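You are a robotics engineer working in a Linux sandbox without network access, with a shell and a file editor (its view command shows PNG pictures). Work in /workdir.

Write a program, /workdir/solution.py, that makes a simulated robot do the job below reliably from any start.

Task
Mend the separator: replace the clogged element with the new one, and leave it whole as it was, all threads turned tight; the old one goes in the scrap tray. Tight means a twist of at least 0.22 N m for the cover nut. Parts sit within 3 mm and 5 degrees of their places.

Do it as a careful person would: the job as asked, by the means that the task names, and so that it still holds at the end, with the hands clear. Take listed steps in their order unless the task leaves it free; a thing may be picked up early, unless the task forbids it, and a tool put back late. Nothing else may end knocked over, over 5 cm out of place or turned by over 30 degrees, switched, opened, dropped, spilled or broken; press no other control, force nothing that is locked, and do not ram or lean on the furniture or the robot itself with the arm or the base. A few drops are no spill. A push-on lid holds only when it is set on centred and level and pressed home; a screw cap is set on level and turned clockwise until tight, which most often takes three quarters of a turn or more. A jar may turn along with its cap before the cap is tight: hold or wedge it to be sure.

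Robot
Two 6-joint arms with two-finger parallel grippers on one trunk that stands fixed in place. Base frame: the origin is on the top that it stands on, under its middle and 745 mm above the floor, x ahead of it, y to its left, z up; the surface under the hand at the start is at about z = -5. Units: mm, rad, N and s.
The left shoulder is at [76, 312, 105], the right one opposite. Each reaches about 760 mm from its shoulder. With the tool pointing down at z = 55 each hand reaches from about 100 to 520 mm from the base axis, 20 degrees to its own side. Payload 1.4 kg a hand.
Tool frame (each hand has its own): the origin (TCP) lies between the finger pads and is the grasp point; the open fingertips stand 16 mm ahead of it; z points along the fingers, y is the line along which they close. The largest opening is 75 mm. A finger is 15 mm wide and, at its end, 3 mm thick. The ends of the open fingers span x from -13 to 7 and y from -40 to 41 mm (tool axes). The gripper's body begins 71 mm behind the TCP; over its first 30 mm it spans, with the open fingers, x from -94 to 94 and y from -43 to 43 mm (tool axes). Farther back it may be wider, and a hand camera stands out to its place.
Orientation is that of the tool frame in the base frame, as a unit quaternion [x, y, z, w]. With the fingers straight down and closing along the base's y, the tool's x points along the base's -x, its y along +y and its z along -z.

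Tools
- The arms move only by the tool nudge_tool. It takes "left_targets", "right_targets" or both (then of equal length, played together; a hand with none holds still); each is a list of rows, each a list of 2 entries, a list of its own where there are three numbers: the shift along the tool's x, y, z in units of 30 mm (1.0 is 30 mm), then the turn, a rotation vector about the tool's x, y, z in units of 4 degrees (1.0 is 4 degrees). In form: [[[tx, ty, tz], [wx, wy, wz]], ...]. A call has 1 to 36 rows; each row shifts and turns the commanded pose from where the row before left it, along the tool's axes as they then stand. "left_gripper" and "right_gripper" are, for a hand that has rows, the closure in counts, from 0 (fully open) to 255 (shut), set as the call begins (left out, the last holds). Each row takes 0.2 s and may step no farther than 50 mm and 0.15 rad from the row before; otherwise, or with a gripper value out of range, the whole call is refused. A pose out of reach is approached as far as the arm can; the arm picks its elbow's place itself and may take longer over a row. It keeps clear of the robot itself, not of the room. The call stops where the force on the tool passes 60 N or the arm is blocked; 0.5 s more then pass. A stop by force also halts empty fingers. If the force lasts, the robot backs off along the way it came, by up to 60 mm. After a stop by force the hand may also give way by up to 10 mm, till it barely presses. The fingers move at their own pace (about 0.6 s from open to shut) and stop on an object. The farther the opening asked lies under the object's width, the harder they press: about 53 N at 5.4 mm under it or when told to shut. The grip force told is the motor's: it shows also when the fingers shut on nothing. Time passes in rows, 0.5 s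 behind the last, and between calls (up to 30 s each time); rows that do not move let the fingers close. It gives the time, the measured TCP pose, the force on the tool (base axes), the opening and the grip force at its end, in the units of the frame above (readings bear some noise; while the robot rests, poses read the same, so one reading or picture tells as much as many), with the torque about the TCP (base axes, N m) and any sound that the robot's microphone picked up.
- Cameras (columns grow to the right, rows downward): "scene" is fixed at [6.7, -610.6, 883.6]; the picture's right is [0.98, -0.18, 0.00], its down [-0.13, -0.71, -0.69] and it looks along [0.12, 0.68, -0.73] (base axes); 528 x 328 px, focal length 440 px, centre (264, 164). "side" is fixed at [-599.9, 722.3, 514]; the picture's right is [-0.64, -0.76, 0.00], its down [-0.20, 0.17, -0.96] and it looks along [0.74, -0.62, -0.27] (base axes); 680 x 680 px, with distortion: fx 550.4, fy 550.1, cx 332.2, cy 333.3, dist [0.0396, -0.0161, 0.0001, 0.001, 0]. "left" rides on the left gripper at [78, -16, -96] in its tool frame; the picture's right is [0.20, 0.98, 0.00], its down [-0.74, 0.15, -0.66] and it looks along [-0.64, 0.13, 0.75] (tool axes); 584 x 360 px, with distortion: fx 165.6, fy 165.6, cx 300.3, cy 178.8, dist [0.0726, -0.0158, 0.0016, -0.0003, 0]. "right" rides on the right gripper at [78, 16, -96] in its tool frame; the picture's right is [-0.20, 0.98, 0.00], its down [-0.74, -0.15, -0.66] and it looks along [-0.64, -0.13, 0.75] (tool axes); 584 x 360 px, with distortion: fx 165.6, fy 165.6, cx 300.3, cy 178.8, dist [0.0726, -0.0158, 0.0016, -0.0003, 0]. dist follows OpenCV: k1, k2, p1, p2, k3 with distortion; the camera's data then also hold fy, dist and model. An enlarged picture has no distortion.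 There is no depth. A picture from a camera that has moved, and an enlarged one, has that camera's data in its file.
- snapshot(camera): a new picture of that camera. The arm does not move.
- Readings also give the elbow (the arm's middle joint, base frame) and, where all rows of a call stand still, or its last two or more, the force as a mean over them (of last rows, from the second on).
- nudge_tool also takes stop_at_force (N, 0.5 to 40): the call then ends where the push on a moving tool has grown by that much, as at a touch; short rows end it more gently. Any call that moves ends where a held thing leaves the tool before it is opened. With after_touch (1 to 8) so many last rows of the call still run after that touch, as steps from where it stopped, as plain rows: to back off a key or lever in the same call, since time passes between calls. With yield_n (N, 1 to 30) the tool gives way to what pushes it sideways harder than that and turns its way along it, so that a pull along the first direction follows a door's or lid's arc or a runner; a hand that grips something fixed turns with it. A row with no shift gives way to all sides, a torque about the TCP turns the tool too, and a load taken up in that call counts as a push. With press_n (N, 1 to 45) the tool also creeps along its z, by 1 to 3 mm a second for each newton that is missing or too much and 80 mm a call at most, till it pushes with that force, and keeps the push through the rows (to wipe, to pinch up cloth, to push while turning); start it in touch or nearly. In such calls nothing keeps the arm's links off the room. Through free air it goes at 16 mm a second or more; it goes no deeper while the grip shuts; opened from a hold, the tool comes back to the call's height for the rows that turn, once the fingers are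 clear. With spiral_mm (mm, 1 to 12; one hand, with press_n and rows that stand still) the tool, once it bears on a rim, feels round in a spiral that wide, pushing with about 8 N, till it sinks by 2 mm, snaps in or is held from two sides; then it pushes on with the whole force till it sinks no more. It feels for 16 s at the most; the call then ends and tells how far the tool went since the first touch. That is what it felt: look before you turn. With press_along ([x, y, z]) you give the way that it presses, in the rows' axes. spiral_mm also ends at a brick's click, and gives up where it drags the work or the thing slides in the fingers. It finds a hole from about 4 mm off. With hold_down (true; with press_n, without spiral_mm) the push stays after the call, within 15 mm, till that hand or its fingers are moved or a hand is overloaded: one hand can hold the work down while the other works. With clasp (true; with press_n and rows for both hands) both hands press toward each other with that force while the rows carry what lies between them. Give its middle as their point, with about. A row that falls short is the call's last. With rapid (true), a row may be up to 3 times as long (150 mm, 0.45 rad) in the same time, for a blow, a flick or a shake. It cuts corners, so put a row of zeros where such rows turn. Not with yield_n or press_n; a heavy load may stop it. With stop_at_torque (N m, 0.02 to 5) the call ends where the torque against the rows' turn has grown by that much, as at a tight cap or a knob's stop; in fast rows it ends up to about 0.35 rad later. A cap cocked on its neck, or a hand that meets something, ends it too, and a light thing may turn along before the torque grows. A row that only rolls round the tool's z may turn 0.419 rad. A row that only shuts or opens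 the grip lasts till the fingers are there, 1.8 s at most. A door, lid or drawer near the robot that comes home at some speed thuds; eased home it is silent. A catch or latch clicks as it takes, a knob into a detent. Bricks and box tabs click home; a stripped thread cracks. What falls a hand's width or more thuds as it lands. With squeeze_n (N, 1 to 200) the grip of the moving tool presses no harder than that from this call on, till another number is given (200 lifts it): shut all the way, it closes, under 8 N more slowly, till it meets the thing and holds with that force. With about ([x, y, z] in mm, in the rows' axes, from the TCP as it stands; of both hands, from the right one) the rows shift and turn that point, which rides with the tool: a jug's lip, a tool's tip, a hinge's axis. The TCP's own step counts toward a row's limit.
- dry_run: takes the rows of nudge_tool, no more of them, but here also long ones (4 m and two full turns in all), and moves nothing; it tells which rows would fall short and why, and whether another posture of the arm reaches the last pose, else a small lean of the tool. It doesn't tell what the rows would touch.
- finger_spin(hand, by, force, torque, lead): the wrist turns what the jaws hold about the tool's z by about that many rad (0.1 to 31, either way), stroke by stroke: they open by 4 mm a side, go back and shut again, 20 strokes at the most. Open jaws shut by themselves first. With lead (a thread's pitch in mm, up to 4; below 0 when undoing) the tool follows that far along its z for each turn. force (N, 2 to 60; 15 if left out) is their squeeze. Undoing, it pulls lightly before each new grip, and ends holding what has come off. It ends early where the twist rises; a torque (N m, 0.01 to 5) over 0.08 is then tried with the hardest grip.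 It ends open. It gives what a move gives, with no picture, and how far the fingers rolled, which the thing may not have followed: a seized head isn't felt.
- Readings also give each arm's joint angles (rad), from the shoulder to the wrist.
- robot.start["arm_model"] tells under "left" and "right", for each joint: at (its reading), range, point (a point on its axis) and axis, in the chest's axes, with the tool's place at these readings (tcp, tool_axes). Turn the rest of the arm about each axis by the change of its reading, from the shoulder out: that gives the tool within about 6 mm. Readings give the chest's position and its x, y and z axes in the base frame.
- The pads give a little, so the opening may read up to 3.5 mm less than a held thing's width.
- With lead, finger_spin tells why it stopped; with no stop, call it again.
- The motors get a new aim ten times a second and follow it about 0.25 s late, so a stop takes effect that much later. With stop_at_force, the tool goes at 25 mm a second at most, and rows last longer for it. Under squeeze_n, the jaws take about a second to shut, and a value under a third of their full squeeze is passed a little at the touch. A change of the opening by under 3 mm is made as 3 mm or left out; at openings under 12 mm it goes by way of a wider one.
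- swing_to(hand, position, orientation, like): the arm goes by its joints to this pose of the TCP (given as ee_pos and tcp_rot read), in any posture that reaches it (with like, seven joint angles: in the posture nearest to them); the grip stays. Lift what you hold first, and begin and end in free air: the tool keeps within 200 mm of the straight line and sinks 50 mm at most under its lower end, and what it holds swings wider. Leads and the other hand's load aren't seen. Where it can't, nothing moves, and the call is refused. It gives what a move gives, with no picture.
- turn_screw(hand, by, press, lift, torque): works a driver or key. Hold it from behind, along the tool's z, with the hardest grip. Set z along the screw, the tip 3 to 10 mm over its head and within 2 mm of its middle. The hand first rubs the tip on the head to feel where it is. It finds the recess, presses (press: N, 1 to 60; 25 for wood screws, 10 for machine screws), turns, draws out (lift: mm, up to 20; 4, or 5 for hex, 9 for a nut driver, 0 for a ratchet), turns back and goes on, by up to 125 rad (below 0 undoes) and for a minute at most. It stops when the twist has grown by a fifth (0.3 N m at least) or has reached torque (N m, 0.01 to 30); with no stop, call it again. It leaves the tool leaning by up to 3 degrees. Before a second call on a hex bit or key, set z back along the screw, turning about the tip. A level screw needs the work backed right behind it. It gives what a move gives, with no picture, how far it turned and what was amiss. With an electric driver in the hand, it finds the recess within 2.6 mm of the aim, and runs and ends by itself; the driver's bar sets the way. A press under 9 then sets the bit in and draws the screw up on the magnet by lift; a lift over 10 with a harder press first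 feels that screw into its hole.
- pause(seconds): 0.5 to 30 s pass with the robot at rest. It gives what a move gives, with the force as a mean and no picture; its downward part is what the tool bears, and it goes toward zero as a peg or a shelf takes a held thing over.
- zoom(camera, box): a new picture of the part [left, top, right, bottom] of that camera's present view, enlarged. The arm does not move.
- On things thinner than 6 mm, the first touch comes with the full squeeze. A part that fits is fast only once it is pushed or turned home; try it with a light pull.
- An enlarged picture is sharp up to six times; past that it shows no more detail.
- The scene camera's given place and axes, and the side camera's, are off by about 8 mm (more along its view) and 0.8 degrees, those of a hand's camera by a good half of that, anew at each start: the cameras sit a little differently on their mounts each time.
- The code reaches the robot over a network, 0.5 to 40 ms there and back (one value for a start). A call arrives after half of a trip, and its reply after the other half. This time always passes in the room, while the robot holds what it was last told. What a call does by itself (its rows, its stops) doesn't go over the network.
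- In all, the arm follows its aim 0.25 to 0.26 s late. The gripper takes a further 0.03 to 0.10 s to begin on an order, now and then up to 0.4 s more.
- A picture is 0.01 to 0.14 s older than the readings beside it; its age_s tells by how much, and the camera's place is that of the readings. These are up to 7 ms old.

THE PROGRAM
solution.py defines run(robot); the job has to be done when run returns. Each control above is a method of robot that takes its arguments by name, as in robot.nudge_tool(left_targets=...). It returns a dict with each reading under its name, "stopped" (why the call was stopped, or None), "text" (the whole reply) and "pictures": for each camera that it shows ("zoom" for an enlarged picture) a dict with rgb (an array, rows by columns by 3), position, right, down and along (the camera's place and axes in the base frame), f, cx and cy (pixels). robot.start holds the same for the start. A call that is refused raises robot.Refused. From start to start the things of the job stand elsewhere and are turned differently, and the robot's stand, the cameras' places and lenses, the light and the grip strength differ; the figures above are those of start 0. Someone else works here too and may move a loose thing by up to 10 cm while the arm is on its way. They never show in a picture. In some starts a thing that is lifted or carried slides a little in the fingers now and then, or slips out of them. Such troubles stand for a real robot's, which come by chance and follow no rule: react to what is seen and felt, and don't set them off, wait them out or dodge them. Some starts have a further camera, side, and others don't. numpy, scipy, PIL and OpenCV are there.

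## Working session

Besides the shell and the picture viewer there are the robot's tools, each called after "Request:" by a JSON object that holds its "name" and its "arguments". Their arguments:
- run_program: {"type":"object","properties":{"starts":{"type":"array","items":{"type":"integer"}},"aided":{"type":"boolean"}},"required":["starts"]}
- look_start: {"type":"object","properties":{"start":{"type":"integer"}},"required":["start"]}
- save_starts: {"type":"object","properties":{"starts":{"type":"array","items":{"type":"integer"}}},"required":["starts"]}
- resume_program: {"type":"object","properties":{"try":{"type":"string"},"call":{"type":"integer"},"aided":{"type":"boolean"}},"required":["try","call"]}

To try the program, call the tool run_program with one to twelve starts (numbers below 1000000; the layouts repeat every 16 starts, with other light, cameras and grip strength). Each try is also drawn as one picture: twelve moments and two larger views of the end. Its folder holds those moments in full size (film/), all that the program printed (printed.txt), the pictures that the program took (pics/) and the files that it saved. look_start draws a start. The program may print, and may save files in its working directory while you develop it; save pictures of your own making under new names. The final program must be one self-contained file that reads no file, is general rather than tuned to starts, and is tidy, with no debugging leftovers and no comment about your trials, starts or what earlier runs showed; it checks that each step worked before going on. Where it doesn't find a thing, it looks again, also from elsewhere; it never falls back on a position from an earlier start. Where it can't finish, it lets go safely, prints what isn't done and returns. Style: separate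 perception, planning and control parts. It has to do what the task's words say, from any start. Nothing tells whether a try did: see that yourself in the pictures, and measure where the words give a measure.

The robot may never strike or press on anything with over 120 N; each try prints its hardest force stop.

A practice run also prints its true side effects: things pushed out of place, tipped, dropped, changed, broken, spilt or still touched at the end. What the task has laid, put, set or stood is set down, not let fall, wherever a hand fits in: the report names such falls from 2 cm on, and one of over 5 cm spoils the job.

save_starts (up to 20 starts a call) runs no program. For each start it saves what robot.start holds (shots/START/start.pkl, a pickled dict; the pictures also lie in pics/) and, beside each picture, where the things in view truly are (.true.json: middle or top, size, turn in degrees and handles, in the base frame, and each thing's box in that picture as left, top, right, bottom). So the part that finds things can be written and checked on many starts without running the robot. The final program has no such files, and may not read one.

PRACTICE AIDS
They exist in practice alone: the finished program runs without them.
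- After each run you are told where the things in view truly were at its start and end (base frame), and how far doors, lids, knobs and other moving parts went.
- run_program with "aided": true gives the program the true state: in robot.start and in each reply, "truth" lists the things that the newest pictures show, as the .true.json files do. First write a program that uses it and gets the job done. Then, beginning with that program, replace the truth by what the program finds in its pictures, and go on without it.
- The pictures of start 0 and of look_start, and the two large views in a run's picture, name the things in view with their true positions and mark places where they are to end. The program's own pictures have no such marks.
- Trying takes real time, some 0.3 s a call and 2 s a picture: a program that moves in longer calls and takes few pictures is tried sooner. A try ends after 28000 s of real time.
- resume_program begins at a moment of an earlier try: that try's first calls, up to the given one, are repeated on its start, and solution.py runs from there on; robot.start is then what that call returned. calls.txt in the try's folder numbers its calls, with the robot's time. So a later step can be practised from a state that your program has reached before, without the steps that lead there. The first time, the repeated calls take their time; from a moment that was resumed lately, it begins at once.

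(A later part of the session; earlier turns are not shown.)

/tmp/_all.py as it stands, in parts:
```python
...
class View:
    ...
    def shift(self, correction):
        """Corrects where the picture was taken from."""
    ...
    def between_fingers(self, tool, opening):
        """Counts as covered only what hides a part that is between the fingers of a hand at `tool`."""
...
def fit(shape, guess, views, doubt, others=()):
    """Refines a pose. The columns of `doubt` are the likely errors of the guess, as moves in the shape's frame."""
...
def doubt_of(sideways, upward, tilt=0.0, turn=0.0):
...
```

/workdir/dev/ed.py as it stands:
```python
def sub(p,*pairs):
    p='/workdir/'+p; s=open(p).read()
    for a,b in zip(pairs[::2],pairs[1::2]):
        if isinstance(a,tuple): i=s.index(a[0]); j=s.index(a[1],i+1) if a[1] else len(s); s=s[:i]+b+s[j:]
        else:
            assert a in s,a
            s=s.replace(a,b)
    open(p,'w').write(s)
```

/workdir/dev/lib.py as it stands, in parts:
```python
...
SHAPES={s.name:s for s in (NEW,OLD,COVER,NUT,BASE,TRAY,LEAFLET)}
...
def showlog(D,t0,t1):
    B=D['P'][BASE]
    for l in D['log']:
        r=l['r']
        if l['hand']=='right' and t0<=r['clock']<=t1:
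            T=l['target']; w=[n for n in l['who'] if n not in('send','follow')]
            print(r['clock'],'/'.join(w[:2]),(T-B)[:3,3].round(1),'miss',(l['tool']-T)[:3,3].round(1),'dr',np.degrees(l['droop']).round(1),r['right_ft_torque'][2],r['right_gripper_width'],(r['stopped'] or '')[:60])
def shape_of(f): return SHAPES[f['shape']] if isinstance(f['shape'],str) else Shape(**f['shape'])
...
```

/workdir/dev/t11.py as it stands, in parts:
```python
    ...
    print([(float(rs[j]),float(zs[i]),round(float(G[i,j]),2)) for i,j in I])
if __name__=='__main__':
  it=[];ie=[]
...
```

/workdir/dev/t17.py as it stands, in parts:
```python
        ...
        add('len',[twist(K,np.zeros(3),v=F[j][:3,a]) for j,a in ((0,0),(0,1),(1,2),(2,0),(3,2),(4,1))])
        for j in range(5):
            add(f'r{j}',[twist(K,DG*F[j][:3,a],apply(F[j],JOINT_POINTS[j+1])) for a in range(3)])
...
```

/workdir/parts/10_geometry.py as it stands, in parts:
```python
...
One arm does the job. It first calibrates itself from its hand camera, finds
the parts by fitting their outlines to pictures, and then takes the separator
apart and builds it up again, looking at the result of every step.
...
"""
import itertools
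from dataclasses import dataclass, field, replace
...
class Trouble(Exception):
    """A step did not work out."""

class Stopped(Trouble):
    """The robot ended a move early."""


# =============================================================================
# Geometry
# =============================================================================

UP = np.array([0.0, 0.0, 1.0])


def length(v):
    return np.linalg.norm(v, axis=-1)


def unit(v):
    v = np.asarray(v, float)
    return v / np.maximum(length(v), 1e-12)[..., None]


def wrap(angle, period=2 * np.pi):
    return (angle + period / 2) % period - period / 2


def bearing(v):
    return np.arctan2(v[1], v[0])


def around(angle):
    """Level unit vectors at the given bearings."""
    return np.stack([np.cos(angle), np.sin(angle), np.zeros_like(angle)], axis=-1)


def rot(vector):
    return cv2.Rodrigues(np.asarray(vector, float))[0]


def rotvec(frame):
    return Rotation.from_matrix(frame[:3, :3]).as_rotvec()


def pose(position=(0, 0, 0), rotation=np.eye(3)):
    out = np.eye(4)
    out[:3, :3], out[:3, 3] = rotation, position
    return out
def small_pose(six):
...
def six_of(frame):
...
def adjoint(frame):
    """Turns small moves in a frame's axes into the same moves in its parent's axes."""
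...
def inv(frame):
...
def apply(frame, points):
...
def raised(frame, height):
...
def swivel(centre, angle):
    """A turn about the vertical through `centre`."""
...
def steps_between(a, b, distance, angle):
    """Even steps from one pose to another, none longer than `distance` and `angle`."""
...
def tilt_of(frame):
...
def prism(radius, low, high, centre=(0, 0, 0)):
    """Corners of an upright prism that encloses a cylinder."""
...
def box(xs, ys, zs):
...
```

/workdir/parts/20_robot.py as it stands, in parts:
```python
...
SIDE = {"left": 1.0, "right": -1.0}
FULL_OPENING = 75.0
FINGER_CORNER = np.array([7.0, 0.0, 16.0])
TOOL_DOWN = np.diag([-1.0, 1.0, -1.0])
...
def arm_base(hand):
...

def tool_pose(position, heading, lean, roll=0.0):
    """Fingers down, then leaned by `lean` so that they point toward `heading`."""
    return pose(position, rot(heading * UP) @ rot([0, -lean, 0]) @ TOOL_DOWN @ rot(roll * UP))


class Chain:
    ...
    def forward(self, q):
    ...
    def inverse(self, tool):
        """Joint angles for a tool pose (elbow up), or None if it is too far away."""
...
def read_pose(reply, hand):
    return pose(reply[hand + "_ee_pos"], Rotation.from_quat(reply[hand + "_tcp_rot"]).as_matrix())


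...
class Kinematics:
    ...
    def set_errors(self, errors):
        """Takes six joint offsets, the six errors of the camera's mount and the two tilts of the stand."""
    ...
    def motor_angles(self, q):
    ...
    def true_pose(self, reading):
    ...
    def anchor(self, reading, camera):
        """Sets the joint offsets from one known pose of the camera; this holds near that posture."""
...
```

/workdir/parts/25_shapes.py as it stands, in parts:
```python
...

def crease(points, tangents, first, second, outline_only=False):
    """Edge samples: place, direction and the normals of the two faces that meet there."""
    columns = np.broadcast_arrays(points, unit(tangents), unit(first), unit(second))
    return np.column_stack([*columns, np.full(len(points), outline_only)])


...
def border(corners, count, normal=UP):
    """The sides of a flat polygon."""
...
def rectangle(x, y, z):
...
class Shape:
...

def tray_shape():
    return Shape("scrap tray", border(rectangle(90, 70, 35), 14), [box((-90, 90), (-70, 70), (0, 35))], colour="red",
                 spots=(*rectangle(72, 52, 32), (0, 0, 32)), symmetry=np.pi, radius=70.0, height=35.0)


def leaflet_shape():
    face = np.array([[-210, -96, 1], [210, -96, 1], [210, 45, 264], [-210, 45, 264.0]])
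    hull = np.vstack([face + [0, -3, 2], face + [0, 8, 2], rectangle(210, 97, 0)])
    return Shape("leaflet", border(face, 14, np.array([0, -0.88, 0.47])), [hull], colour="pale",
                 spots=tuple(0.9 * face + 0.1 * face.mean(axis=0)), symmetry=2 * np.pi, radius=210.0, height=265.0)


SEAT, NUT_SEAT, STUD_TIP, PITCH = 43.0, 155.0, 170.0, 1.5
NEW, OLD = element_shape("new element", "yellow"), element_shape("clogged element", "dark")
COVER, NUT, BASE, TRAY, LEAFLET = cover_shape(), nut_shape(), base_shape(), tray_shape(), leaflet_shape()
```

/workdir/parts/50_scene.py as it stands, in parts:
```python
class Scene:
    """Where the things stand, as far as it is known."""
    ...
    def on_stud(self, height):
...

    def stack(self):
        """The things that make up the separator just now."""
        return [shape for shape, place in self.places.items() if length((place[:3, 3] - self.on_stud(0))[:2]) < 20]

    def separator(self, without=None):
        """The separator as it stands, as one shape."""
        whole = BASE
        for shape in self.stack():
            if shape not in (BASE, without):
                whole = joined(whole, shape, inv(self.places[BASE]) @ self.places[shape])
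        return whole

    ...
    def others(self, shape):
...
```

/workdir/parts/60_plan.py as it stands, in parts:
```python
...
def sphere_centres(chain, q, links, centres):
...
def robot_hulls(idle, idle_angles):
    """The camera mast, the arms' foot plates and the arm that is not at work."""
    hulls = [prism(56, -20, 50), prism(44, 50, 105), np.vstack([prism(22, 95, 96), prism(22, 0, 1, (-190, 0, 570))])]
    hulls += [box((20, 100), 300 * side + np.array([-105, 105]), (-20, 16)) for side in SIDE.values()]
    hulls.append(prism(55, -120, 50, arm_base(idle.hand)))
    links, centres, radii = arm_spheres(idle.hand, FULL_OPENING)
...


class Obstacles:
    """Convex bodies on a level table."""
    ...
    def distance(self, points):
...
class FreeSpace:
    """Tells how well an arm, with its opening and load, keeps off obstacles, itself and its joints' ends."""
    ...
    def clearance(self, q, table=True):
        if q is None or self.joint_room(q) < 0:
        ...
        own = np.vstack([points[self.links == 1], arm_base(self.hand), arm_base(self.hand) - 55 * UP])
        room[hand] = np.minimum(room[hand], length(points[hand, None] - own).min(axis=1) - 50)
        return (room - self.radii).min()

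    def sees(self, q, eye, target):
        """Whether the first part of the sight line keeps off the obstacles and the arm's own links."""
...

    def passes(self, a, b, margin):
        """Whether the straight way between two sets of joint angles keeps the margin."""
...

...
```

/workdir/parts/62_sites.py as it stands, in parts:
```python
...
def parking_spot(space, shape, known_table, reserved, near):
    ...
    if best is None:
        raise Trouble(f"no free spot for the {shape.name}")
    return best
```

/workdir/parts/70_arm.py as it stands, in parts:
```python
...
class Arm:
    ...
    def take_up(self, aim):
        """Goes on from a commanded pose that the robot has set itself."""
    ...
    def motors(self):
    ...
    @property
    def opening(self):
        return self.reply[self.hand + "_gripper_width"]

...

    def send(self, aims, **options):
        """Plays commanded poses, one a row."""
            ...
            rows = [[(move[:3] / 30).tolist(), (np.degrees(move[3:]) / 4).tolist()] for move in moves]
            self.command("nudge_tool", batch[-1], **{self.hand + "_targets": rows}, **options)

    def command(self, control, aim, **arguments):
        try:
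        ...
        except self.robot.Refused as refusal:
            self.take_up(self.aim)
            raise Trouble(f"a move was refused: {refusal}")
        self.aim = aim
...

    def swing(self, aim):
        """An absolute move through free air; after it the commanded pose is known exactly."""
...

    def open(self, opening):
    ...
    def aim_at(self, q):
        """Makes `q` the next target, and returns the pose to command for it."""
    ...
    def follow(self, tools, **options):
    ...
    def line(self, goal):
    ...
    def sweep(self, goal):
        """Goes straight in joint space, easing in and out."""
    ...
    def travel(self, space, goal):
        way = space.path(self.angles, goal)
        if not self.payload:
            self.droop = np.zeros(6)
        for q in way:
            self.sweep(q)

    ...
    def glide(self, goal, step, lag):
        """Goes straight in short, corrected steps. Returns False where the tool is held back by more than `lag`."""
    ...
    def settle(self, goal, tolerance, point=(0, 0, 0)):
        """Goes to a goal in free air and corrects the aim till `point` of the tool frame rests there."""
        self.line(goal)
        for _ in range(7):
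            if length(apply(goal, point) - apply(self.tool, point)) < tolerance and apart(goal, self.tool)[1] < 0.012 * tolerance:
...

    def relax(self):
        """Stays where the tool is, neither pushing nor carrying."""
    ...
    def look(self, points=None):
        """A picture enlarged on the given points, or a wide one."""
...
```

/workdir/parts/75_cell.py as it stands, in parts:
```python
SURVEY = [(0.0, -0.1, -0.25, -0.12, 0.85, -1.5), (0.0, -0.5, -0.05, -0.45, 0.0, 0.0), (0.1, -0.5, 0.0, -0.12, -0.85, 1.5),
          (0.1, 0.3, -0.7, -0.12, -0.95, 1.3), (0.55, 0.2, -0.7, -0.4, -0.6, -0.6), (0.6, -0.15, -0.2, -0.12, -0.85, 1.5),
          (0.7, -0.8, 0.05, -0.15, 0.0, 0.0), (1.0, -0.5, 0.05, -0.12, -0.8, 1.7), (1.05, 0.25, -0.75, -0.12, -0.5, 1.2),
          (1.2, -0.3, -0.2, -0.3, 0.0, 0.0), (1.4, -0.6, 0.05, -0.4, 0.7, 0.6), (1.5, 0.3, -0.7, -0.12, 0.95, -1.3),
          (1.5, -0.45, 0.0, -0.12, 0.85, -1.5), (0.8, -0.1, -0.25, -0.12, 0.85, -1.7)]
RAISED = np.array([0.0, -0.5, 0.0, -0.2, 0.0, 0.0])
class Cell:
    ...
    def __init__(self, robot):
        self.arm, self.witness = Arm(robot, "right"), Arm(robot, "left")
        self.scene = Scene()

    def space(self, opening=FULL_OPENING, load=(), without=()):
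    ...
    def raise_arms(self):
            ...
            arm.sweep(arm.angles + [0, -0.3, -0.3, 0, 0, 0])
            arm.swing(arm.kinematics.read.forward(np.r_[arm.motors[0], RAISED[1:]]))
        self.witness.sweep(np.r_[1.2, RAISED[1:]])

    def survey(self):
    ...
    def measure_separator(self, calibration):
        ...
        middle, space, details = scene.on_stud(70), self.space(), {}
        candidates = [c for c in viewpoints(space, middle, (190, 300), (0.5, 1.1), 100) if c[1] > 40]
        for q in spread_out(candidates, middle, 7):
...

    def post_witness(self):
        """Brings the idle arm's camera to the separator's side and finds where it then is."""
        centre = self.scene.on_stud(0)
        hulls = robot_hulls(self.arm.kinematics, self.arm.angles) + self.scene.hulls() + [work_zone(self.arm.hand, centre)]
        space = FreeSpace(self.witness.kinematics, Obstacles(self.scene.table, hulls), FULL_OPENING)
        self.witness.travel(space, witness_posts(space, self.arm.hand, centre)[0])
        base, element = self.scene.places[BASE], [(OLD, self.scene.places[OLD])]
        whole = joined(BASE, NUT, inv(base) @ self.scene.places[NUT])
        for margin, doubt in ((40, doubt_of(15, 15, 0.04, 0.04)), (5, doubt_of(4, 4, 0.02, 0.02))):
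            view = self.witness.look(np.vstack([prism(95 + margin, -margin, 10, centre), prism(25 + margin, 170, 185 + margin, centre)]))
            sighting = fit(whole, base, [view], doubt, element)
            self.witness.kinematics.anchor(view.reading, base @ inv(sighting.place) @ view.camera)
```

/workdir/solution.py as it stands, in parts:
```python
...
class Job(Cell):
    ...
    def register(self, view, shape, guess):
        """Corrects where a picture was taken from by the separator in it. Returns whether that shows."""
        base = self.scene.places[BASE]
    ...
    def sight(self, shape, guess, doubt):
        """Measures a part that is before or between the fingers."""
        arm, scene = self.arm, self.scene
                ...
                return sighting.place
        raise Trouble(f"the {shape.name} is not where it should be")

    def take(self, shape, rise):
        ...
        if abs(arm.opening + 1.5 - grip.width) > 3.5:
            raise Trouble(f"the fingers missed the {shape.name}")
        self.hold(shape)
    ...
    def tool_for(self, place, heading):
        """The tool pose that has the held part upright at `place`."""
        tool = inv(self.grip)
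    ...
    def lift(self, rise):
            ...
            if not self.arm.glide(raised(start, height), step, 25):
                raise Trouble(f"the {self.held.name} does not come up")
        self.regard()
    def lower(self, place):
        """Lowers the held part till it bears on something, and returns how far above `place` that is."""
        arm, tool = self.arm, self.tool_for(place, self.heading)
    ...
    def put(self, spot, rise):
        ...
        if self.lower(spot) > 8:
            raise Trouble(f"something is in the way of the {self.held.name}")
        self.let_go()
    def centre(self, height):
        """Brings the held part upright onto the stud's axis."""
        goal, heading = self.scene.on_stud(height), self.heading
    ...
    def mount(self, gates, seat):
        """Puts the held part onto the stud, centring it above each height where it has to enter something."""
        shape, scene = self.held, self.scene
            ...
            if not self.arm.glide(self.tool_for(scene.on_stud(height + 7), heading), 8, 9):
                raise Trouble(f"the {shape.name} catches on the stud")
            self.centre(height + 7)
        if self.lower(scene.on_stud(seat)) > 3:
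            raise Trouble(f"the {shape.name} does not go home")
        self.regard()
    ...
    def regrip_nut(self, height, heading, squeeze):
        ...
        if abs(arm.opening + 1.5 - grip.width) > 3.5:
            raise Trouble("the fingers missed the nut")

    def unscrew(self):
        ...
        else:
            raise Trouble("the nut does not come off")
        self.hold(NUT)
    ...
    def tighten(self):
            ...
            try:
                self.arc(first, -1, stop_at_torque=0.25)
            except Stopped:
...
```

```bash
cd /workdir/dev; python - <<'E'
from ed import sub
sub('parts/25_shapes.py',('def tray_shape','def leaflet'),'''def tray_shape():
    hulls = [box((-90, 90), (-70, 70), (0, TRAY_FLOOR))]
    for side in (1, -1):
        hulls += [box((86 * side, 90 * side), (-70, 70), (0, 35)), box((-90, 90), (66 * side, 70 * side), (0, 35))]
    return Shape("scrap tray", border(rectangle(90, 70, 35), 14), hulls, colour="red",
                 spots=(*rectangle(72, 52, 32), (0, 0, 32)), symmetry=np.pi, radius=70.0, height=35.0)


''','SEAT, NUT_SEAT, STUD_TIP, PITCH = 43.0, 155.0, 170.0, 1.5\n','','def crease(','''# Heights above the table
TRAY_FLOOR, SEAT, ELEMENT_TOP, NUT_SEAT, THREAD_START, STUD_TIP = 4.0, 43.0, 125.0, 155.0, 164.0, 170.0
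PITCH = 1.5


def crease(''')
sub('parts/60_plan.py','''    hulls = [prism(56, -20, 50), prism(44, 50, 105), np.vstack([prism(22, 95, 96), prism(22, 0, 1, (-190, 0, 570))])]
    hulls += [box((20, 100), 300 * side + np.array([-105, 105]), (-20, 16)) for side in SIDE.values()]
''','''    hulls = [prism(56, -20, 50), prism(46, 50, 105), np.vstack([prism(24, 95, 96), prism(24, 0, 1, (-190, 0, 570))])]
    hulls += [box((20, 100), 300 * side + np.array([-105, 105]), (-20, 26)) for side in SIDE.values()]
''','''        room[hand] = np.minimum(room[hand], length(points[hand, None] - own).min(axis=1) - 50)
''','''        room[hand] = np.minimum(room[hand], (length(points[hand, None] - own) - [46, 46, 46, 46, 62, 62]).min(axis=1))
''',('    def sees(','    def passes'),'''    def sees(self, q, targets, spare):
        """Whether the camera has the points in view, past the arm and past all obstacles farther than `spare` from them."""
        camera = self.kinematics.true.forward(q) @ self.kinematics.mount
        local, eye = apply(inv(camera), targets), camera[:3, 3]
        if (np.abs(local[:, :2]) > local[:, 2:] * [1.4, 0.92]).any():
            return False
        ends = targets + spare * unit(eye - targets)
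        lines = np.vstack(np.linspace(eye + 50 * unit(ends - eye), ends, 20))
        own = sphere_centres(self.kinematics.true, q, self.links, self.centres)
        return self.obstacles.distance(lines).min() > 5 and (length(lines[:, None] - own) - self.radii).min() > 16

''')
open('/workdir/parts/62_sites.py','w').write('''# =============================================================================
# Planning: where to look from, how to grip and where to put things
# =============================================================================

def viewpoints(space, targets, spare, distances, elevations, count):
    """Joint angles, clearance and camera place of postures from which the hand camera has a free view of the targets."""
    random, kinematics, found = np.random.default_rng(0), space.kinematics, []
    for _ in range(150 * count):
        elevation = random.uniform(*elevations)
        sight = np.cos(elevation) * around(random.uniform(-np.pi, np.pi)) - np.sin(elevation) * UP
        eye = targets.mean(axis=0) - random.uniform(*distances) * sight
        past_fingers = unit([random.uniform(-0.9, 0.9), random.uniform(-0.65, -0.1), 1.0])
        axes = rot(random.uniform(-np.pi, np.pi) * sight) @ rot(np.pi * unit(past_fingers + sight))
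        q = kinematics.true.inverse(pose(eye, axes) @ inv(kinematics.mount))
        room = space.clearance(q)
        if room > 25 and space.joint_room(q) > 0.07 and space.sees(q, targets, spare):
            found.append((q, room, eye))
            if len(found) == count:
                break
    return found


def spread_out(candidates, target, count):
    """Of the viewpoints, a few that look from directions far apart, in the order of the arm's swing."""
    sights, chosen = np.array([unit(eye - target) for _, _, eye in candidates]), [0]
    while len(chosen) < min(count, len(candidates)):
        chosen.append((sights @ sights[chosen].T).max(axis=1).argmin())
    return sorted((candidates[i][0] for i in chosen), key=lambda q: q[0]) if candidates else []


def work_zone(hand, centre):
    """The room that the working arm needs at the separator."""
    toward = unit((arm_base(hand) - centre) * [1, 1, 0])
    return np.vstack([prism(70, 0, 480, centre), prism(170, 80, 480, centre + 150 * toward), prism(200, -100, 400, arm_base(hand))])


def witness_posts(space, worker, centre):
    """Postures from which the idle arm's camera watches the separator from the side, the best first."""
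    targets = centre + np.outer([20, 90, 160, 230], UP)

    def merit(candidate):
        _, room, eye = candidate
        way = eye - targets.mean(axis=0)
        across = abs(np.sin(bearing(way) - bearing(centre - arm_base(worker))))
        return min(room, 70) + 60 * across - 0.1 * length(way) - 40 * unit(way)[2]

    candidates = viewpoints(space, targets, 150, (200, 450), (0.25, 0.85), 120)
    return [q for q, _, _ in sorted(candidates, key=merit, reverse=True)]


@dataclass
class Grip:
    """How a round part is taken: across its axis, `height` above its foot."""
    height: float
    width: float
    opening: float
    squeeze: float
    mass: float
    leans: tuple                # the least, the liked and the greatest angle between tool and axis, in degrees

    def tool(self, place, heading, lean):
        """The tool's pose for a part at `place`; heading and lean are reckoned in the part's frame."""
        return place @ tool_pose(self.height * UP, heading, lean) @ pose(-PINCH)

    def choices(self):
        """The leans to choose from, each with its drawback, the liked one first."""
        least, liked, greatest = self.leans
        leans = sorted(range(least, greatest + 1, 8), key=lambda lean: abs(lean - liked))
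        return [(np.radians(lean), 0.25 * min(abs(lean - liked), 40)) for lean in leans]


ELEMENT_GRIP = Grip(58.0, 57.0, 75.0, 20.0, 0.08, (10, 50, 66))
GRIPS = {NUT: Grip(16.5, 38.0, 54.0, 25.0, 0.03, (8, 40, 64)), COVER: Grip(111.0, 35.0, 60.0, 35.0, 0.18, (24, 56, 72)),
         OLD: ELEMENT_GRIP, NEW: ELEMENT_GRIP}


@dataclass
class Site:
    """A pose where a part is taken or put. The hand comes and goes by way of the point `rise` above."""
    space: FreeSpace
    grip: Grip
    place: np.ndarray
    rise: float

    BEST = 47.0

    def merit(self, tool):
        space, room, joint_room = self.space, 35.0, 0.2
        for height in (0, self.rise, self.rise / 2):
            q = space.kinematics.true.inverse(raised(tool, height))
            if space.clearance(q) < 1:
                return -np.inf
            room, joint_room = min(room, space.clearance(q, table=False)), min(joint_room, space.joint_room(q))
        return room + 60 * joint_room - 6 * (abs(q[4]) + abs(q[5]))

    def tools(self, lean):
        """Merit and pose of the tool for all headings that work, the best first."""
        tools = [self.grip.tool(self.place, heading, lean) for heading in np.arange(40) * np.pi / 20]
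        rated = sorted(((self.merit(tool), tool) for tool in tools), key=lambda item: -item[0])
        return [item for item in rated if np.isfinite(item[0])]


def plan_transfer(source, goal, allowed=lambda tool: True):
    """Merit and tool pose for the best way to take a part at one site so that it can be put at the other."""
    best = -np.inf, None
    for lean, drawback in source.grip.choices():
        if 2 * Site.BEST - drawback > best[0]:
            ends = [next((item for item in site.tools(lean) if allowed(item[1])), (-np.inf, None)) for site in (source, goal)]
            best = max(best, (ends[0][0] + ends[1][0] - drawback, ends[0][1]), key=lambda item: item[0])
    return best


def plan_strokes(space, place):
    """The lean, and the first and last heading, of the widest swing that the hand can give the nut."""
    grip, best = GRIPS[NUT], (0.4, None)
    headings = bearing(place - arm_base(space.hand)) + np.radians(np.arange(-78, 79, 3))

    def is_free(tool):
        postures = [space.kinematics.true.inverse(raised(tool, height)) for height in (0, 40)]
        return all(space.clearance(q) > 18 and space.joint_room(q) > 0.03 for q in postures)

    for lean, drawback in grip.choices():
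        for free, run in itertools.groupby(headings, key=lambda heading: is_free(grip.tool(pose(place), heading, lean))):
            run = list(run)
            if free and run[-1] - run[0] - 0.05 * drawback > best[0]:
                best = run[-1] - run[0] - 0.05 * drawback, (lean, run[0], run[-1])
    if best[1] is None:
        raise Trouble("no room to turn the nut")
    return best[1]


def free_spots(space, radius, known_table, reserved, near):
    """Merit and place of free spots on the table, the best first. The table is known to reach the points `known_table`."""
    edges = ConvexHull(known_table[:, :2]).equations
    low, high = known_table.min(axis=0), known_table.max(axis=0)
    spots = box(np.arange(low[0], high[0], 15), np.arange(low[1], high[1], 15), (space.obstacles.table,))
    reach = length((spots - arm_base(space.hand))[:, :2])
    inside = -(spots[:, :2] @ edges[:, :2].T + edges[:, 2]).max(axis=1) - radius
    free = np.min([body.distance(spots + z * UP) for body in (space.obstacles, reserved) for z in (5, 60, 120)], axis=0) - radius
    merits = np.minimum(free, 60) + 0.3 * np.minimum(inside, 60) - 0.05 * length(spots - near) - 0.05 * abs(reach - 350)
    merits[(inside < 0) | (free < 12) | (reach < 170) | (reach > 570)] = -np.inf
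    while np.isfinite(merits.max()):
        spot = spots[merits.argmax()]
        yield merits.max(), spot
        merits[length(spots - spot) < 40] = -np.inf


''')
sub('parts/20_robot.py','FINGER_CORNER = np.array([7.0, 0.0, 16.0])','PINCH = np.array([1.0, 0.0, 5.0])','''def tool_pose(position, heading, lean, roll=0.0):''','def tool_pose(position, heading, lean):',' @ TOOL_DOWN @ rot(roll * UP))',''' @ TOOL_DOWN)


def heading_of(tool):
    return bearing(tool[:3, 1]) - np.pi / 2''')
sub('parts/70_arm.py',('    def swing(','    def open'),'''    def swing(self, aim, **options):
        """An absolute move through free air; after it the commanded pose is known exactly."""
        orientation = Rotation.from_matrix(aim[:3, :3]).as_quat().tolist()
        self.command("swing_to", aim, hand=self.hand, position=aim[:3, 3].tolist(), orientation=orientation, **options)

    def resync(self):
        """Clears what relative moves and corrections have added to the commanded pose."""
        self.droop = np.zeros(6)
        with contextlib.suppress(Refusal):
            self.swing(self.aim_at(self.angles), like=self.reply[self.hand + "_joint angles"])

    def may_reach(self, tool):
        """Asks the robot whether it would let the tool take this pose."""
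        aim = self.kinematics.read.forward(self.kinematics.motor_angles(self.kinematics.true.inverse(tool)))
        return "no clear posture" not in self.robot.dry_run(**self.rows([aim]))["text"]

''',('    def send(','    def command'),'''    def rows(self, aims):
        moves = [six_of(inv(before) @ after) for before, after in zip([self.aim] + aims, aims)]
        return {self.hand + "_targets": [[(move[:3] / 30).tolist(), (np.degrees(move[3:]) / 4).tolist()] for move in moves]}

    def send(self, aims, **options):
        """Plays commanded poses, one a row."""
        aims = [part for pair in zip([self.aim] + aims, aims) for part in steps_between(*pair, 45, 0.145)]
        for first in range(0, len(aims), self.ROWS_PER_CALL):
            batch = aims[first:first + self.ROWS_PER_CALL]
            self.command("nudge_tool", batch[-1], **self.rows(batch), **options)

''','''            self.take_up(self.aim)
            raise Trouble(f"a move''','''            self.wanted = self.motors
            raise Refusal(f"a move''','''        if not self.payload:
            self.droop = np.zeros(6)
''','''        if np.abs(self.wanted - self.motors + self.droop).max() > 0.012:
            self.resync()
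''','range(7)','range(5)')
sub('parts/10_geometry.py','import itertools','import contextlib\nimport itertools','''class Stopped(''','''class Refusal(Trouble):
    """The robot would not begin a move."""


class Stopped(''')
sub('parts/50_scene.py',('    def stack(','    def separator'),'''    def height(self, shape):
        return self.places[shape][2, 3] - self.table

    def off_axis(self, place):
        return length((place[:3, 3] - self.on_stud(0))[:2])

    def stack(self):
        """The things that make up the separator just now."""
        return [shape for shape, place in self.places.items() if self.off_axis(place) < 20]

''')
sub('parts/75_cell.py','''            arm.swing(arm.kinematics.read.forward(np.r_[arm.motors[0], RAISED[1:]]))
''','''            arm.swing(arm.kinematics.read.forward(np.r_[arm.motors[0], RAISED[1:]]))
            arm.take_up(arm.aim)
''','viewpoints(space, middle, (190','viewpoints(space, middle + np.outer([-60, 0, 70], UP), 90, (190',('    def post_witness',None),'''    def post_witness(self):
        """Brings the idle arm's camera to the separator's side, if there is room, and finds where it then is."""
        scene, witness = self.scene, self.witness
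        self.arm.travel(self.space(), np.r_[0.3, RAISED[1:]])
        centre, base = scene.on_stud(0), scene.places[BASE]
        hulls = robot_hulls(self.arm.kinematics, self.arm.angles) + scene.hulls() + [work_zone(self.arm.hand, centre)]
        space = FreeSpace(witness.kinematics, Obstacles(scene.table, hulls), FULL_OPENING)
        for q in witness_posts(space, self.arm.hand, centre)[:3]:
            witness.travel(space, q)
            self.watching = self.anchor_witness()
            if self.watching:
                return

    def anchor_witness(self):
        scene, kinematics = self.scene, self.witness.kinematics
        centre, base = scene.on_stud(0), scene.places[BASE]
        for margin, doubt in ((40, doubt_of(15, 15, 0.04, 0.04)), (5, doubt_of(4, 4, 0.02, 0.02))):
            view = self.witness.look(np.vstack([prism(95 + margin, -margin, 10, centre), prism(25 + margin, 170, 185 + margin, centre)]))
            sighting = fit(scene.separator(), base, [view], doubt)
            kinematics.anchor(view.reading, base @ inv(sighting.place) @ view.camera)
        return sighting.score > 0.3


''','        self.scene = Scene()\n','        self.scene, self.watching = Scene(), False\n')
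E
cat > /workdir/parts/80_job.py <<'E'
CLEAR = STUD_TIP + 22


class Job(Cell):
    def __init__(self, robot):
        super().__init__(robot)
        self.held, self.grip = None, None

    @property
    def heading(self):
        return heading_of(self.arm.target)

    def go(self, tool):
        load = apply(self.grip, np.vstack(self.held.hulls)) if self.held else ()
        self.arm.travel(self.space(self.arm.opening, load), self.arm.kinematics.true.inverse(tool))

    def site(self, shape, place):
        scene, grip = self.scene, GRIPS[shape]
        if scene.off_axis(place) < 20:
            return Site(self.space(grip.opening, without=scene.stack()), grip, place, max(CLEAR + scene.table - place[2, 3], 35))
        return Site(self.space(grip.opening, without=[shape]), grip, place, 35 + shape.height - grip.height)

    def register(self, view, shape, guess):
        """Corrects where a picture was taken from by the separator in it. Returns whether that shows."""
        base = self.scene.places[BASE]
        sighting = fit(self.scene.separator(shape), base, [view], doubt_of(1.5, 1.5), [(shape, guess)])
        if sighting.score > 0.15:
            view.shift(base @ inv(sighting.place))
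        return sighting.score > 0.15

    def sight(self, shape, guess, doubt):
        """Measures a part that is before or between the fingers."""
        arm, scene = self.arm, self.scene
        frame = apply(guess, prism(shape.radius + 10, -12, shape.height + 10))
        at_stud = scene.off_axis(guess) < 40
        if at_stud:
            frame = np.vstack([frame, prism(35, 110, STUD_TIP + 5, scene.on_stud(0))])
        views = [a.look(frame).between_fingers(arm.tool, arm.opening) for a in ([arm, self.witness] if at_stud and self.watching else [arm])]
        if at_stud:
            views = [view for view in views if self.register(view, shape, guess) or view is views[0]]
        for widening in (1, 3):
            sighting = fit(shape, guess, views, widening * doubt, scene.others(shape))
            if sighting.score > 0.25:
                return sighting.place
        raise Trouble(f"the {shape.name} is not where it should be")

    def take(self, shape, goal):
        arm, grip, source = self.arm, GRIPS[shape], self.site(shape, self.scene.places[shape])
        planned = plan_transfer(source, self.site(shape, goal), arm.may_reach)[1]
        if planned is None:
            raise Trouble(f"no way to move the {shape.name}")
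        arm.open(grip.opening)
        self.go(raised(planned, 35 + shape.height - grip.height))
        for height in (10, 0):
            place = self.scene.places[shape] = self.sight(shape, self.scene.places[shape], doubt_of(2, 1, 0, 0.3))
            arm.settle(pose((place - source.place)[:3, 3] + height * UP) @ planned, 1.2 + height / 7)
        arm.shut(grip.squeeze)
        if abs(arm.opening - grip.width) > 3.5:
            raise Trouble(f"the fingers missed the {shape.name}")
        self.hold(shape)
        self.lift(source.rise)

    def hold(self, shape):
        self.held, self.grip = shape, inv(self.arm.tool) @ self.scene.places.pop(shape)
        self.arm.payload = GRIPS[shape].mass

    def regard(self):
        doubt = adjoint(inv(self.grip)) @ np.diag([2, 1.5, 2, 0.01, 0.04, 0.01])
        self.grip = inv(self.arm.tool) @ self.sight(self.held, self.arm.tool @ self.grip, doubt)
        return self.arm.tool @ self.grip

    def tool_for(self, place, heading):
        """The tool pose that has the held part upright at `place`."""
        tool = inv(self.grip)
        return pose(place, rot((heading - heading_of(tool)) * UP)) @ tool

    def carry(self, goal):
        """Brings the held part over its goal."""
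        site, axis = self.site(self.held, goal), self.grip[:3, 2]
        for _, tool in site.tools(np.arctan2(-axis[0], -axis[2])):
            if self.arm.may_reach(tool):
                self.go(self.tool_for(goal[:3, 3] + site.rise * UP, heading_of(tool)))
                return self.regard()
        raise Trouble(f"no way to put the {self.held.name} there")

    def lift(self, rise):
        start = self.arm.target
        for height, step in ((12, 5), (rise, 12)):
            if not self.arm.glide(raised(start, height), step, 25):
                raise Trouble(f"the {self.held.name} does not come up")
        self.regard()

    def lower(self, place):
        """Lowers the held part till it bears on something, and returns how far above `place` that is."""
        arm, tool = self.arm, self.tool_for(place, self.heading)
        if arm.glide(raised(tool, 5), 9, 7):
            arm.glide(raised(tool, -14), 2.5, 4)
        return (arm.tool - tool)[2, 3]

    def let_go(self):
        arm, shape = self.arm, self.held
        arm.relax()
        place = self.scene.places[shape] = arm.tool @ self.grip
        self.held = None
        arm.open(GRIPS[shape].opening)
        arm.line(raised(arm.target, 35 + shape.height - GRIPS[shape].height))
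        self.scene.places[shape] = self.sight(shape, pose(place[:3, 3]), doubt_of(2, 1.5, 0, 0.5))

    def put(self, goal):
        self.carry(goal)
        if self.lower(goal[:3, 3]) > 8:
            raise Trouble(f"something is in the way of the {self.held.name}")
        self.let_go()

    def centre(self, height):
        """Brings the held part upright onto the stud's axis."""
        goal, heading = self.scene.on_stud(height), self.heading
        for _ in range(4):
            self.arm.settle(self.tool_for(goal, heading), 0.9, self.grip[:3, 3])
            place = self.regard()
            if self.scene.off_axis(place) < 1.3 and tilt_of(place) < 0.03:
                break

    def mount(self, gates, seat):
        """Puts the held part onto the stud, centring it above each height where it has to enter something."""
        shape, scene = self.held, self.scene
        self.carry(pose(scene.on_stud(seat)))
        for height in gates:
            if not self.arm.glide(self.tool_for(scene.on_stud(height + 8), self.heading), 10, 9):
                raise Trouble(f"the {shape.name} catches on the stud")
            self.centre(height + 8)
        if self.lower(scene.on_stud(seat)) > 3:
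            raise Trouble(f"the {shape.name} does not go home")

    def parking(self, shape):
        scene = self.scene
        eye = (self.witness.tool @ self.witness.kinematics.mount)[:3, 3]
        zones = [np.vstack([prism(20, 100, 200, scene.on_stud(0)), eye])]
        stud = pose(scene.on_stud(SEAT))
        for other, place in [(OLD, stud), (OLD, raised(scene.places[TRAY], TRAY_FLOOR))] + [(s, p) for s, p in scene.places.items() if s in GRIPS and s not in scene.stack()]:
            tool = plan_transfer(self.site(other, place), self.site(other, pose(scene.on_stud(THREAD_START)) if other is NUT else stud))[1]
            if tool is not None:
                zones.append(apply(tool, box((-90, 100), (-45, 45), (-125, -75))))
        feet = np.vstack(scene.hulls() + [box((20, 100), (-400, 400), (0,)), prism(50, 0, 1)])
        source, best = self.site(shape, scene.places[shape]), (-np.inf, None)
        for merit, spot in itertools.islice(free_spots(self.space(), shape.radius, feet, Obstacles(scene.table, zones), scene.on_stud(0)), 8):
            merit += plan_transfer(source, self.site(shape, pose(spot)))[0]
            if merit > best[0]:
                best = merit, pose(spot)
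        if best[1] is None:
            raise Trouble(f"no free spot for the {shape.name}")
        return best[1]

    def arc(self, heading, rise=0.0, rest=0, **options):
        start, centre = self.arm.target, self.scene.on_stud(0)
        turn = wrap(heading - self.heading)
        count = 1 + int(max(abs(turn) / 0.135, abs(rise) / 4))
        shares = np.minimum(np.arange(1, count + rest + 1) / count, 1)
        self.arm.follow([raised(swivel(centre, t * turn) @ start, t * rise) for t in shares], **options)

    def nut_height(self):
        place = self.scene.places[NUT] = self.sight(NUT, self.scene.places[NUT], doubt_of(0.7, 2, 0, 0.5))
        return place[2, 3] - self.scene.table

    def come_to_nut(self):
        """Brings the open fingers round the nut, and returns the headings between which the hand can turn it."""
        arm, scene, grip = self.arm, self.scene, GRIPS[NUT]
        self.lean, first, last = plan_strokes(self.space(grip.opening, without=scene.stack()), scene.on_stud(NUT_SEAT))
        arm.open(grip.opening)
        self.go(self.nut_tool(scene.height(NUT) + 38, (first + last) / 2))
        arm.settle(self.nut_tool(self.nut_height() + 1, self.heading), 2.0)
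        return first, last

    def nut_tool(self, height, heading):
        return GRIPS[NUT].tool(pose(self.scene.on_stud(height)), heading, self.lean)

    def regrip_nut(self, height, heading, squeeze):
        arm, grip = self.arm, GRIPS[NUT]
        arm.open(grip.opening)
        turn = wrap(heading - self.heading)
        arm.follow([self.nut_tool(height + 1, heading - t * turn) for t in np.linspace(1, 0, 2 + int(abs(turn) / 0.135))])
        if length((arm.target - arm.tool)[:3, 3]) > 2.2:
            arm.settle(arm.target, 1.5)
        arm.shut(squeeze)
        if abs(arm.opening - grip.width) > 3.5:
            raise Trouble("the fingers missed the nut")

    def unscrew(self):
        arm, scene, grip = self.arm, self.scene, GRIPS[NUT]
        first, last = self.come_to_nut()
        lead, height = PITCH * (last - first) / (2 * np.pi), scene.height(NUT)
        for stroke in range(90):
            self.regrip_nut(height, first, 50 if height < NUT_SEAT + 2 else grip.squeeze)
            low = arm.tool[2, 3]
            self.arc(last, 6 if height > NUT_SEAT + 6 else lead)
            free = arm.tool[2, 3] - low > 2.5
            height += arm.tool[2, 3] - low if free else lead
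            scene.places[NUT][2, 3] = scene.table + height
            if free or stroke % 5 == 1:
                height = self.nut_height()
            if free:
                break
        else:
            raise Trouble("the nut does not come off")
        self.hold(NUT)
        self.lift(CLEAR - height)

    def tighten(self):
        arm, scene = self.arm, self.scene
        first, last = self.come_to_nut()
        lead, height = PITCH * (last - first) / (2 * np.pi), scene.height(NUT)
        for stroke in range(90):
            self.regrip_nut(height, last, 25)
            try:
                self.arc(first, -1, stop_at_torque=0.25)
            except Stopped:
                break
            height -= lead
            scene.places[NUT][2, 3] = scene.table + height
            if stroke % 5 == 3:
                height = self.nut_height()
        height = self.nut_height()
        for _ in range(2):
            self.regrip_nut(height, last, 35)
            for heading in np.arange(last - 0.06, first, -0.06):
                self.arc(heading, rest=3)
                if arm.twist > 0.5:
                    break
            arm.relax()
        arm.open(GRIPS[NUT].opening)
        arm.line(raised(arm.target, 38))
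        self.nut_height()

    def remove_nut(self):
        goal = self.parking(NUT)
        self.unscrew()
        self.put(goal)

    def remove_cover(self):
        goal = self.parking(COVER)
        self.take(COVER, goal)
        self.put(goal)

    def remove_old(self):
        goal = raised(self.scene.places[TRAY], TRAY_FLOOR)
        self.take(OLD, goal)
        self.put(goal)

    def fit_new(self):
        self.take(NEW, pose(self.scene.on_stud(SEAT)))
        self.mount([STUD_TIP], SEAT)
        self.let_go()

    def fit_cover(self):
        self.take(COVER, pose(self.scene.on_stud(SEAT)))
        self.mount([ELEMENT_TOP, 76], SEAT)
        self.let_go()

    def fit_nut(self):
        self.take(NUT, pose(self.scene.on_stud(THREAD_START)))
        self.mount([STUD_TIP], THREAD_START)
        self.let_go()


E
cat > mock.py <<'E'
"""planning check with a perfect robot"""
import lib,traceback
from lib import *
class Robot:
    class Refused(Exception): pass
    def __init__(s,n):
        s.start=pickle.load(open(f'/workdir/shots/{n}/start.pkl','rb')); s.r={k:v for k,v in s.start.items() if k!='pictures'}; s.r['stopped']=None; s.T={h:read_pose(s.start,h) for h in SIDE}; s.t=0; s.calls=0; s.dry=0
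    def rep(s):
        s.calls+=1
        for h,T in s.T.items(): s.r[h+'_ee_pos']=T[:3,3].copy(); s.r[h+'_tcp_rot']=Rotation.from_matrix(T[:3,:3]).as_quat()
        return dict(s.r)
    def nudge_tool(s,**o):
        s.r['stopped']=None
        for h in SIDE:
            for t,w in o.get(h+'_targets',[]): s.T[h]=s.T[h]@small_pose(np.r_[np.array(t)*30,np.radians(w)*4]); s.t+=.2
            if h+'_gripper' in o:
                g=o[h+'_gripper']; s.r[h+'_gripper_width']=75*(1-g/255) if g<255 else min((length(apply(p,GRIPS[k].height*UP)-s.job.arm.tool[:3,3]),GRIPS[k].width) for k,p in s.job.scene.places.items() if k in GRIPS)[1]
        s.t+=.5; s.r['right_ft_torque']=[0,0,.6]
        if 'stop_at_torque' in o and s.job.scene.height(NUT)<155.5: s.r['stopped']='torque'
        return s.rep()
    def swing_to(s,hand,position,orientation,like=None): s.T[hand]=pose(position,Rotation.from_quat(orientation).as_matrix()); return s.rep()
    def dry_run(s,**o): s.dry+=1; return {'text':''}
def layout(n):
    T={t['name']:t for f in glob.glob(f'/workdir/shots/{n}/pics/*.true.json') for t in json.load(open(f))['things']}
    P={SHAPES[k]:true_pose(t) for k,t in T.items() if k in SHAPES}; P[BASE]=raised(P[COVER],-43); P[OLD]=P[COVER].copy(); P[NUT]=raised(P[BASE],156); return P
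def make(n,seed=0):
    R=Robot(n); c=R.job=Job(R); rng=np.random.default_rng(seed*100+n)
    c.raise_arms(); c.arm.sweep(np.array(SURVEY[-1]))
    if seed: c.arm.kinematics.set_errors(np.r_[np.radians(rng.normal(size=6)*[0,.7,.7,2,2,2]),np.zeros(8)])
    sh=pose(np.r_[rng.normal(size=2)*6*(seed>0),0]); c.scene.places={k:sh@p for k,p in layout(n).items()}
    c.sight=lambda shape,guess,doubt:guess.copy(); c.anchor_witness=lambda:True
    def lower(place): c.arm.line(c.tool_for(place,c.heading)); return 0
    c.lower=lower
    return R,c
def trial(a):
    n,seed=a; R,c=make(n,seed); t=time.process_time(); out=[f'{n}/{seed}']; S=c.scene
    shut=c.arm.shut; hold=c.hold; let=c.let_go
    def desc(shape):
        T=c.arm.tool; sp=c.space(GRIPS[shape].opening,without=S.stack()+[shape]); q=c.arm.angles
        return '%d/%d c%d j%.2f'%(np.degrees(np.arccos(-T[2,2])),np.degrees(wrap(heading_of(T)-bearing(T[:3,3]-arm_base('right')))),max(-99,min(99,sp.clearance(q,False))),sp.joint_room(q))
    c.hold=lambda shape:(out.append('| '+shape.name[:3]+' '+desc(shape)),hold(shape))
    c.let_go=lambda:(out.append('> '+desc(c.held)),let())
    try:
        c.post_witness(); e=(c.witness.tool@c.witness.kinematics.mount)[:3,3]-S.on_stud(125); out.append('W%d d%d a%d e%d'%(c.watching,length(e),np.degrees(wrap(bearing(e)-bearing(S.on_stud(0)-arm_base('right')))),np.degrees(np.arcsin(unit(e)[2]))))
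        out.append(str(np.degrees(np.array(plan_strokes(c.space(54,without=S.stack()),S.on_stud(155)))-np.array([0,1,1])*bearing(S.on_stud(0)-arm_base('right'))).round()))
        for step in (c.remove_nut,c.remove_cover,c.remove_old,c.fit_new,c.fit_cover,c.fit_nut,c.tighten):
            step()
            if step==c.remove_cover: out.append(str(S.places[NUT][:2,3].round())+str(S.places[COVER][:2,3].round())+'\n    ')
    except Trouble as e: out.append('TROUBLE '+str(e)+' '+'/'.join(f.name for f in traceback.extract_tb(e.__traceback__)))
    return ' '.join(out)+' t%d calls%d dry%d cpu%.0f'%(R.t,R.calls,R.dry,time.process_time()-t)
if __name__=='__main__':
    from multiprocessing import Pool
    for r in Pool(2).imap(trial,[(n,int(sys.argv[1])) for n in (map(int,sys.argv[2:]) if sys.argv[2:] else range(16))]): print(r)
E
python mock.py 0
```

```text
0/0 W0 d326 a14 e37 [64.  0. 69.] | cov 64/69 c64 j0.15 TROUBLE no way to put the cover nut there trial/remove_nut/put/carry t166 calls91 dry0 cpu6
1/0 W1 d334 a15 e15 [ 56. -69.  69.] | cov 56/69 c95 j0.15 TROUBLE no way to put the cover nut there trial/remove_nut/put/carry t143 calls56 dry0 cpu6
2/0 W1 d348 a78 e14 [ 40. -51.  51.] | cov 40/51 c85 j0.16 > 40/-6 c19 j1.15 | fil 56/-23 c29 j0.57 > 58/-14 c29 j0.37 [ 516. -179.][116. -62.]
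     | clo 34/-24 c31 j0.61 > 34/24 c34 j0.94 | new 26/-50 c35 j0.51 > 26/-21 c37 j0.58 | fil 64/-4 c31 j0.27 > 64/-31 c41 j0.52 | cov 23/-14 c30 j0.86 > 23/-3 c51 j0.29 t517 calls308 dry67 cpu12
3/0 W0 d332 a36 e37 [ 40. -45.  60.] | cov 40/60 c49 j0.18 > 39/37 c31 j1.03 | fil 56/4 c64 j1.00 > 58/26 c19 j0.91 [367. -13.][ 52. 136.]
     | clo 42/4 c35 j1.14 > 41/-10 c19 j0.37 | new 42/-37 c26 j0.37 > 41/8 c37 j1.13 | fil 71/35 c24 j0.69 > 71/0 c48 j0.68 | cov 39/47 c33 j0.95 > 40/0 c71 j0.77 t493 calls308 dry59 cpu14
4/0 W0 d344 a33 e35 [ 32. -54.  54.] | cov 32/54 c47 j0.18 > 31/53 c37 j0.83 | fil 56/4 c38 j0.93 > 58/20 c57 j1.14 [307.  47.][329. 180.]
     | clo 34/4 c39 j0.92 > 33/-26 c34 j0.49 | new 34/31 c21 j0.51 > 33/0 c55 j0.92 | fil 55/11 c68 j1.09 > 55/0 c55 j0.93 | cov 39/62 c29 j0.82 > 39/-1 c66 j0.77 t458 calls291 dry57 cpu11
5/0 W1 d292 a14 e21 [ 48. -66.  66.] | cov 48/66 c48 j0.17 TROUBLE no way to put the cover nut there trial/remove_nut/put/carry t151 calls59 dry0 cpu5
6/0 W1 d315 a64 e29 [ 40. -39.  66.] | cov 40/66 c57 j0.15 > 39/57 c23 j0.62 | fil 56/-2 c38 j0.73 > 58/1 c42 j0.51 [172. 214.][ 365. -155.]
     | clo 42/24 c37 j0.87 > 42/47 c21 j0.49 | new 42/-42 c24 j0.40 > 41/22 c36 j0.87 | fil 39/1 c43 j0.88 > 39/4 c55 j0.86 | cov 39/57 c24 j0.65 > 39/-4 c52 j0.76 t483 calls298 dry55 cpu13
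7/0 W1 d341 a-7 e43 [ 48. -66.  66.] | cov 48/66 c59 j0.16 TROUBLE no way to put the cover nut there trial/remove_nut/put/carry t152 calls59 dry0 cpu6
8/0 W1 d299 a70 e23 [ 40. -63.  63.] | cov 40/63 c69 j0.16 > 39/57 c42 j0.81 | fil 56/0 c38 j0.59 > 58/-2 c42 j0.58 [232. 138.][348. -78.]
     | clo 34/0 c35 j0.77 > 34/-33 c32 j0.49 | new 34/-43 c18 j0.44 > 33/-2 c58 j0.77 | fil 55/-1 c51 j0.65 > 55/-2 c70 j0.59 | cov 23/57 c35 j0.58 > 23/-2 c56 j0.38 t483 calls282 dry48 cpu11
9/0 W1 d278 a51 e45 [ 48. -66.  66.] | cov 48/66 c65 j0.19 TROUBLE no way to put the cover nut there trial/remove_nut/put/carry t151 calls59 dry0 cpu6
10/0 W0 d311 a21 e39 [ 48. -18.  63.] | cov 48/63 c31 j0.20 TROUBLE no way to put the cover nut there trial/remove_nut/put/carry t156 calls78 dry0 cpu6
11/0 W1 d349 a65 e14 [ 40. -51.  51.] | cov 40/51 c81 j0.15 > 40/-18 c3 j0.30 TROUBLE no free spot for the filter cover trial/remove_cover/parking t164 calls75 dry1 cpu7
12/0 W1 d333 a17 e15 [ 48. -66.  66.] | cov 48/66 c97 j0.18 TROUBLE no way to put the cover nut there trial/remove_nut/put/carry t153 calls59 dry0 cpu6
13/0 W1 d299 a67 e23 [ 40. -63.  63.] | cov 40/63 c81 j0.16 > 39/47 c43 j0.94 | fil 56/2 c42 j0.62 > 58/-1 c38 j0.56 [232. 153.][ 395. -187.]
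     | clo 34/2 c40 j0.80 > 34/-42 c32 j0.50 | new 42/-18 c19 j0.36 > 41/3 c56 j0.66 | fil 39/8 c33 j0.95 > 39/3 c70 j0.79 | cov 31/56 c37 j0.67 > 31/3 c64 j0.53 t478 calls279 dry58 cpu11
14/0 W0 d286 a39 e44 [ 48. -24.  54.] | cov 48/54 c59 j0.32 > 47/24 c34 j1.12 | fil 56/-1 c50 j1.23 > 58/4 c42 j1.19 [412.  77.][330. 150.]
     | clo 42/-1 c41 j1.07 > 41/-8 c25 j0.52 | new 42/34 c19 j0.47 > 41/-3 c41 j1.07 | fil 55/3 c50 j1.24 > 55/-3 c50 j1.22 | cov 39/25 c33 j1.09 > 39/-3 c53 j0.68 t487 calls321 dry40 cpu9
15/0 W1 d336 a59 e24 [ 40. -63.  63.] | cov 40/63 c85 j0.16 > 40/85 c26 j0.26 | fil 56/1 c38 j0.54 > 57/50 c33 j0.68 [ 335. -131.][186. 208.]
     | clo 34/1 c35 j0.69 > 34/-41 c27 j0.44 | new 34/-34 c22 j0.41 > 33/0 c52 j0.69 | fil 55/59 c36 j0.60 > 56/0 c46 j0.54 | cov 31/67 c26 j0.73 > 32/0 c76 j0.52 t496 calls289 dry66 cpu12
```

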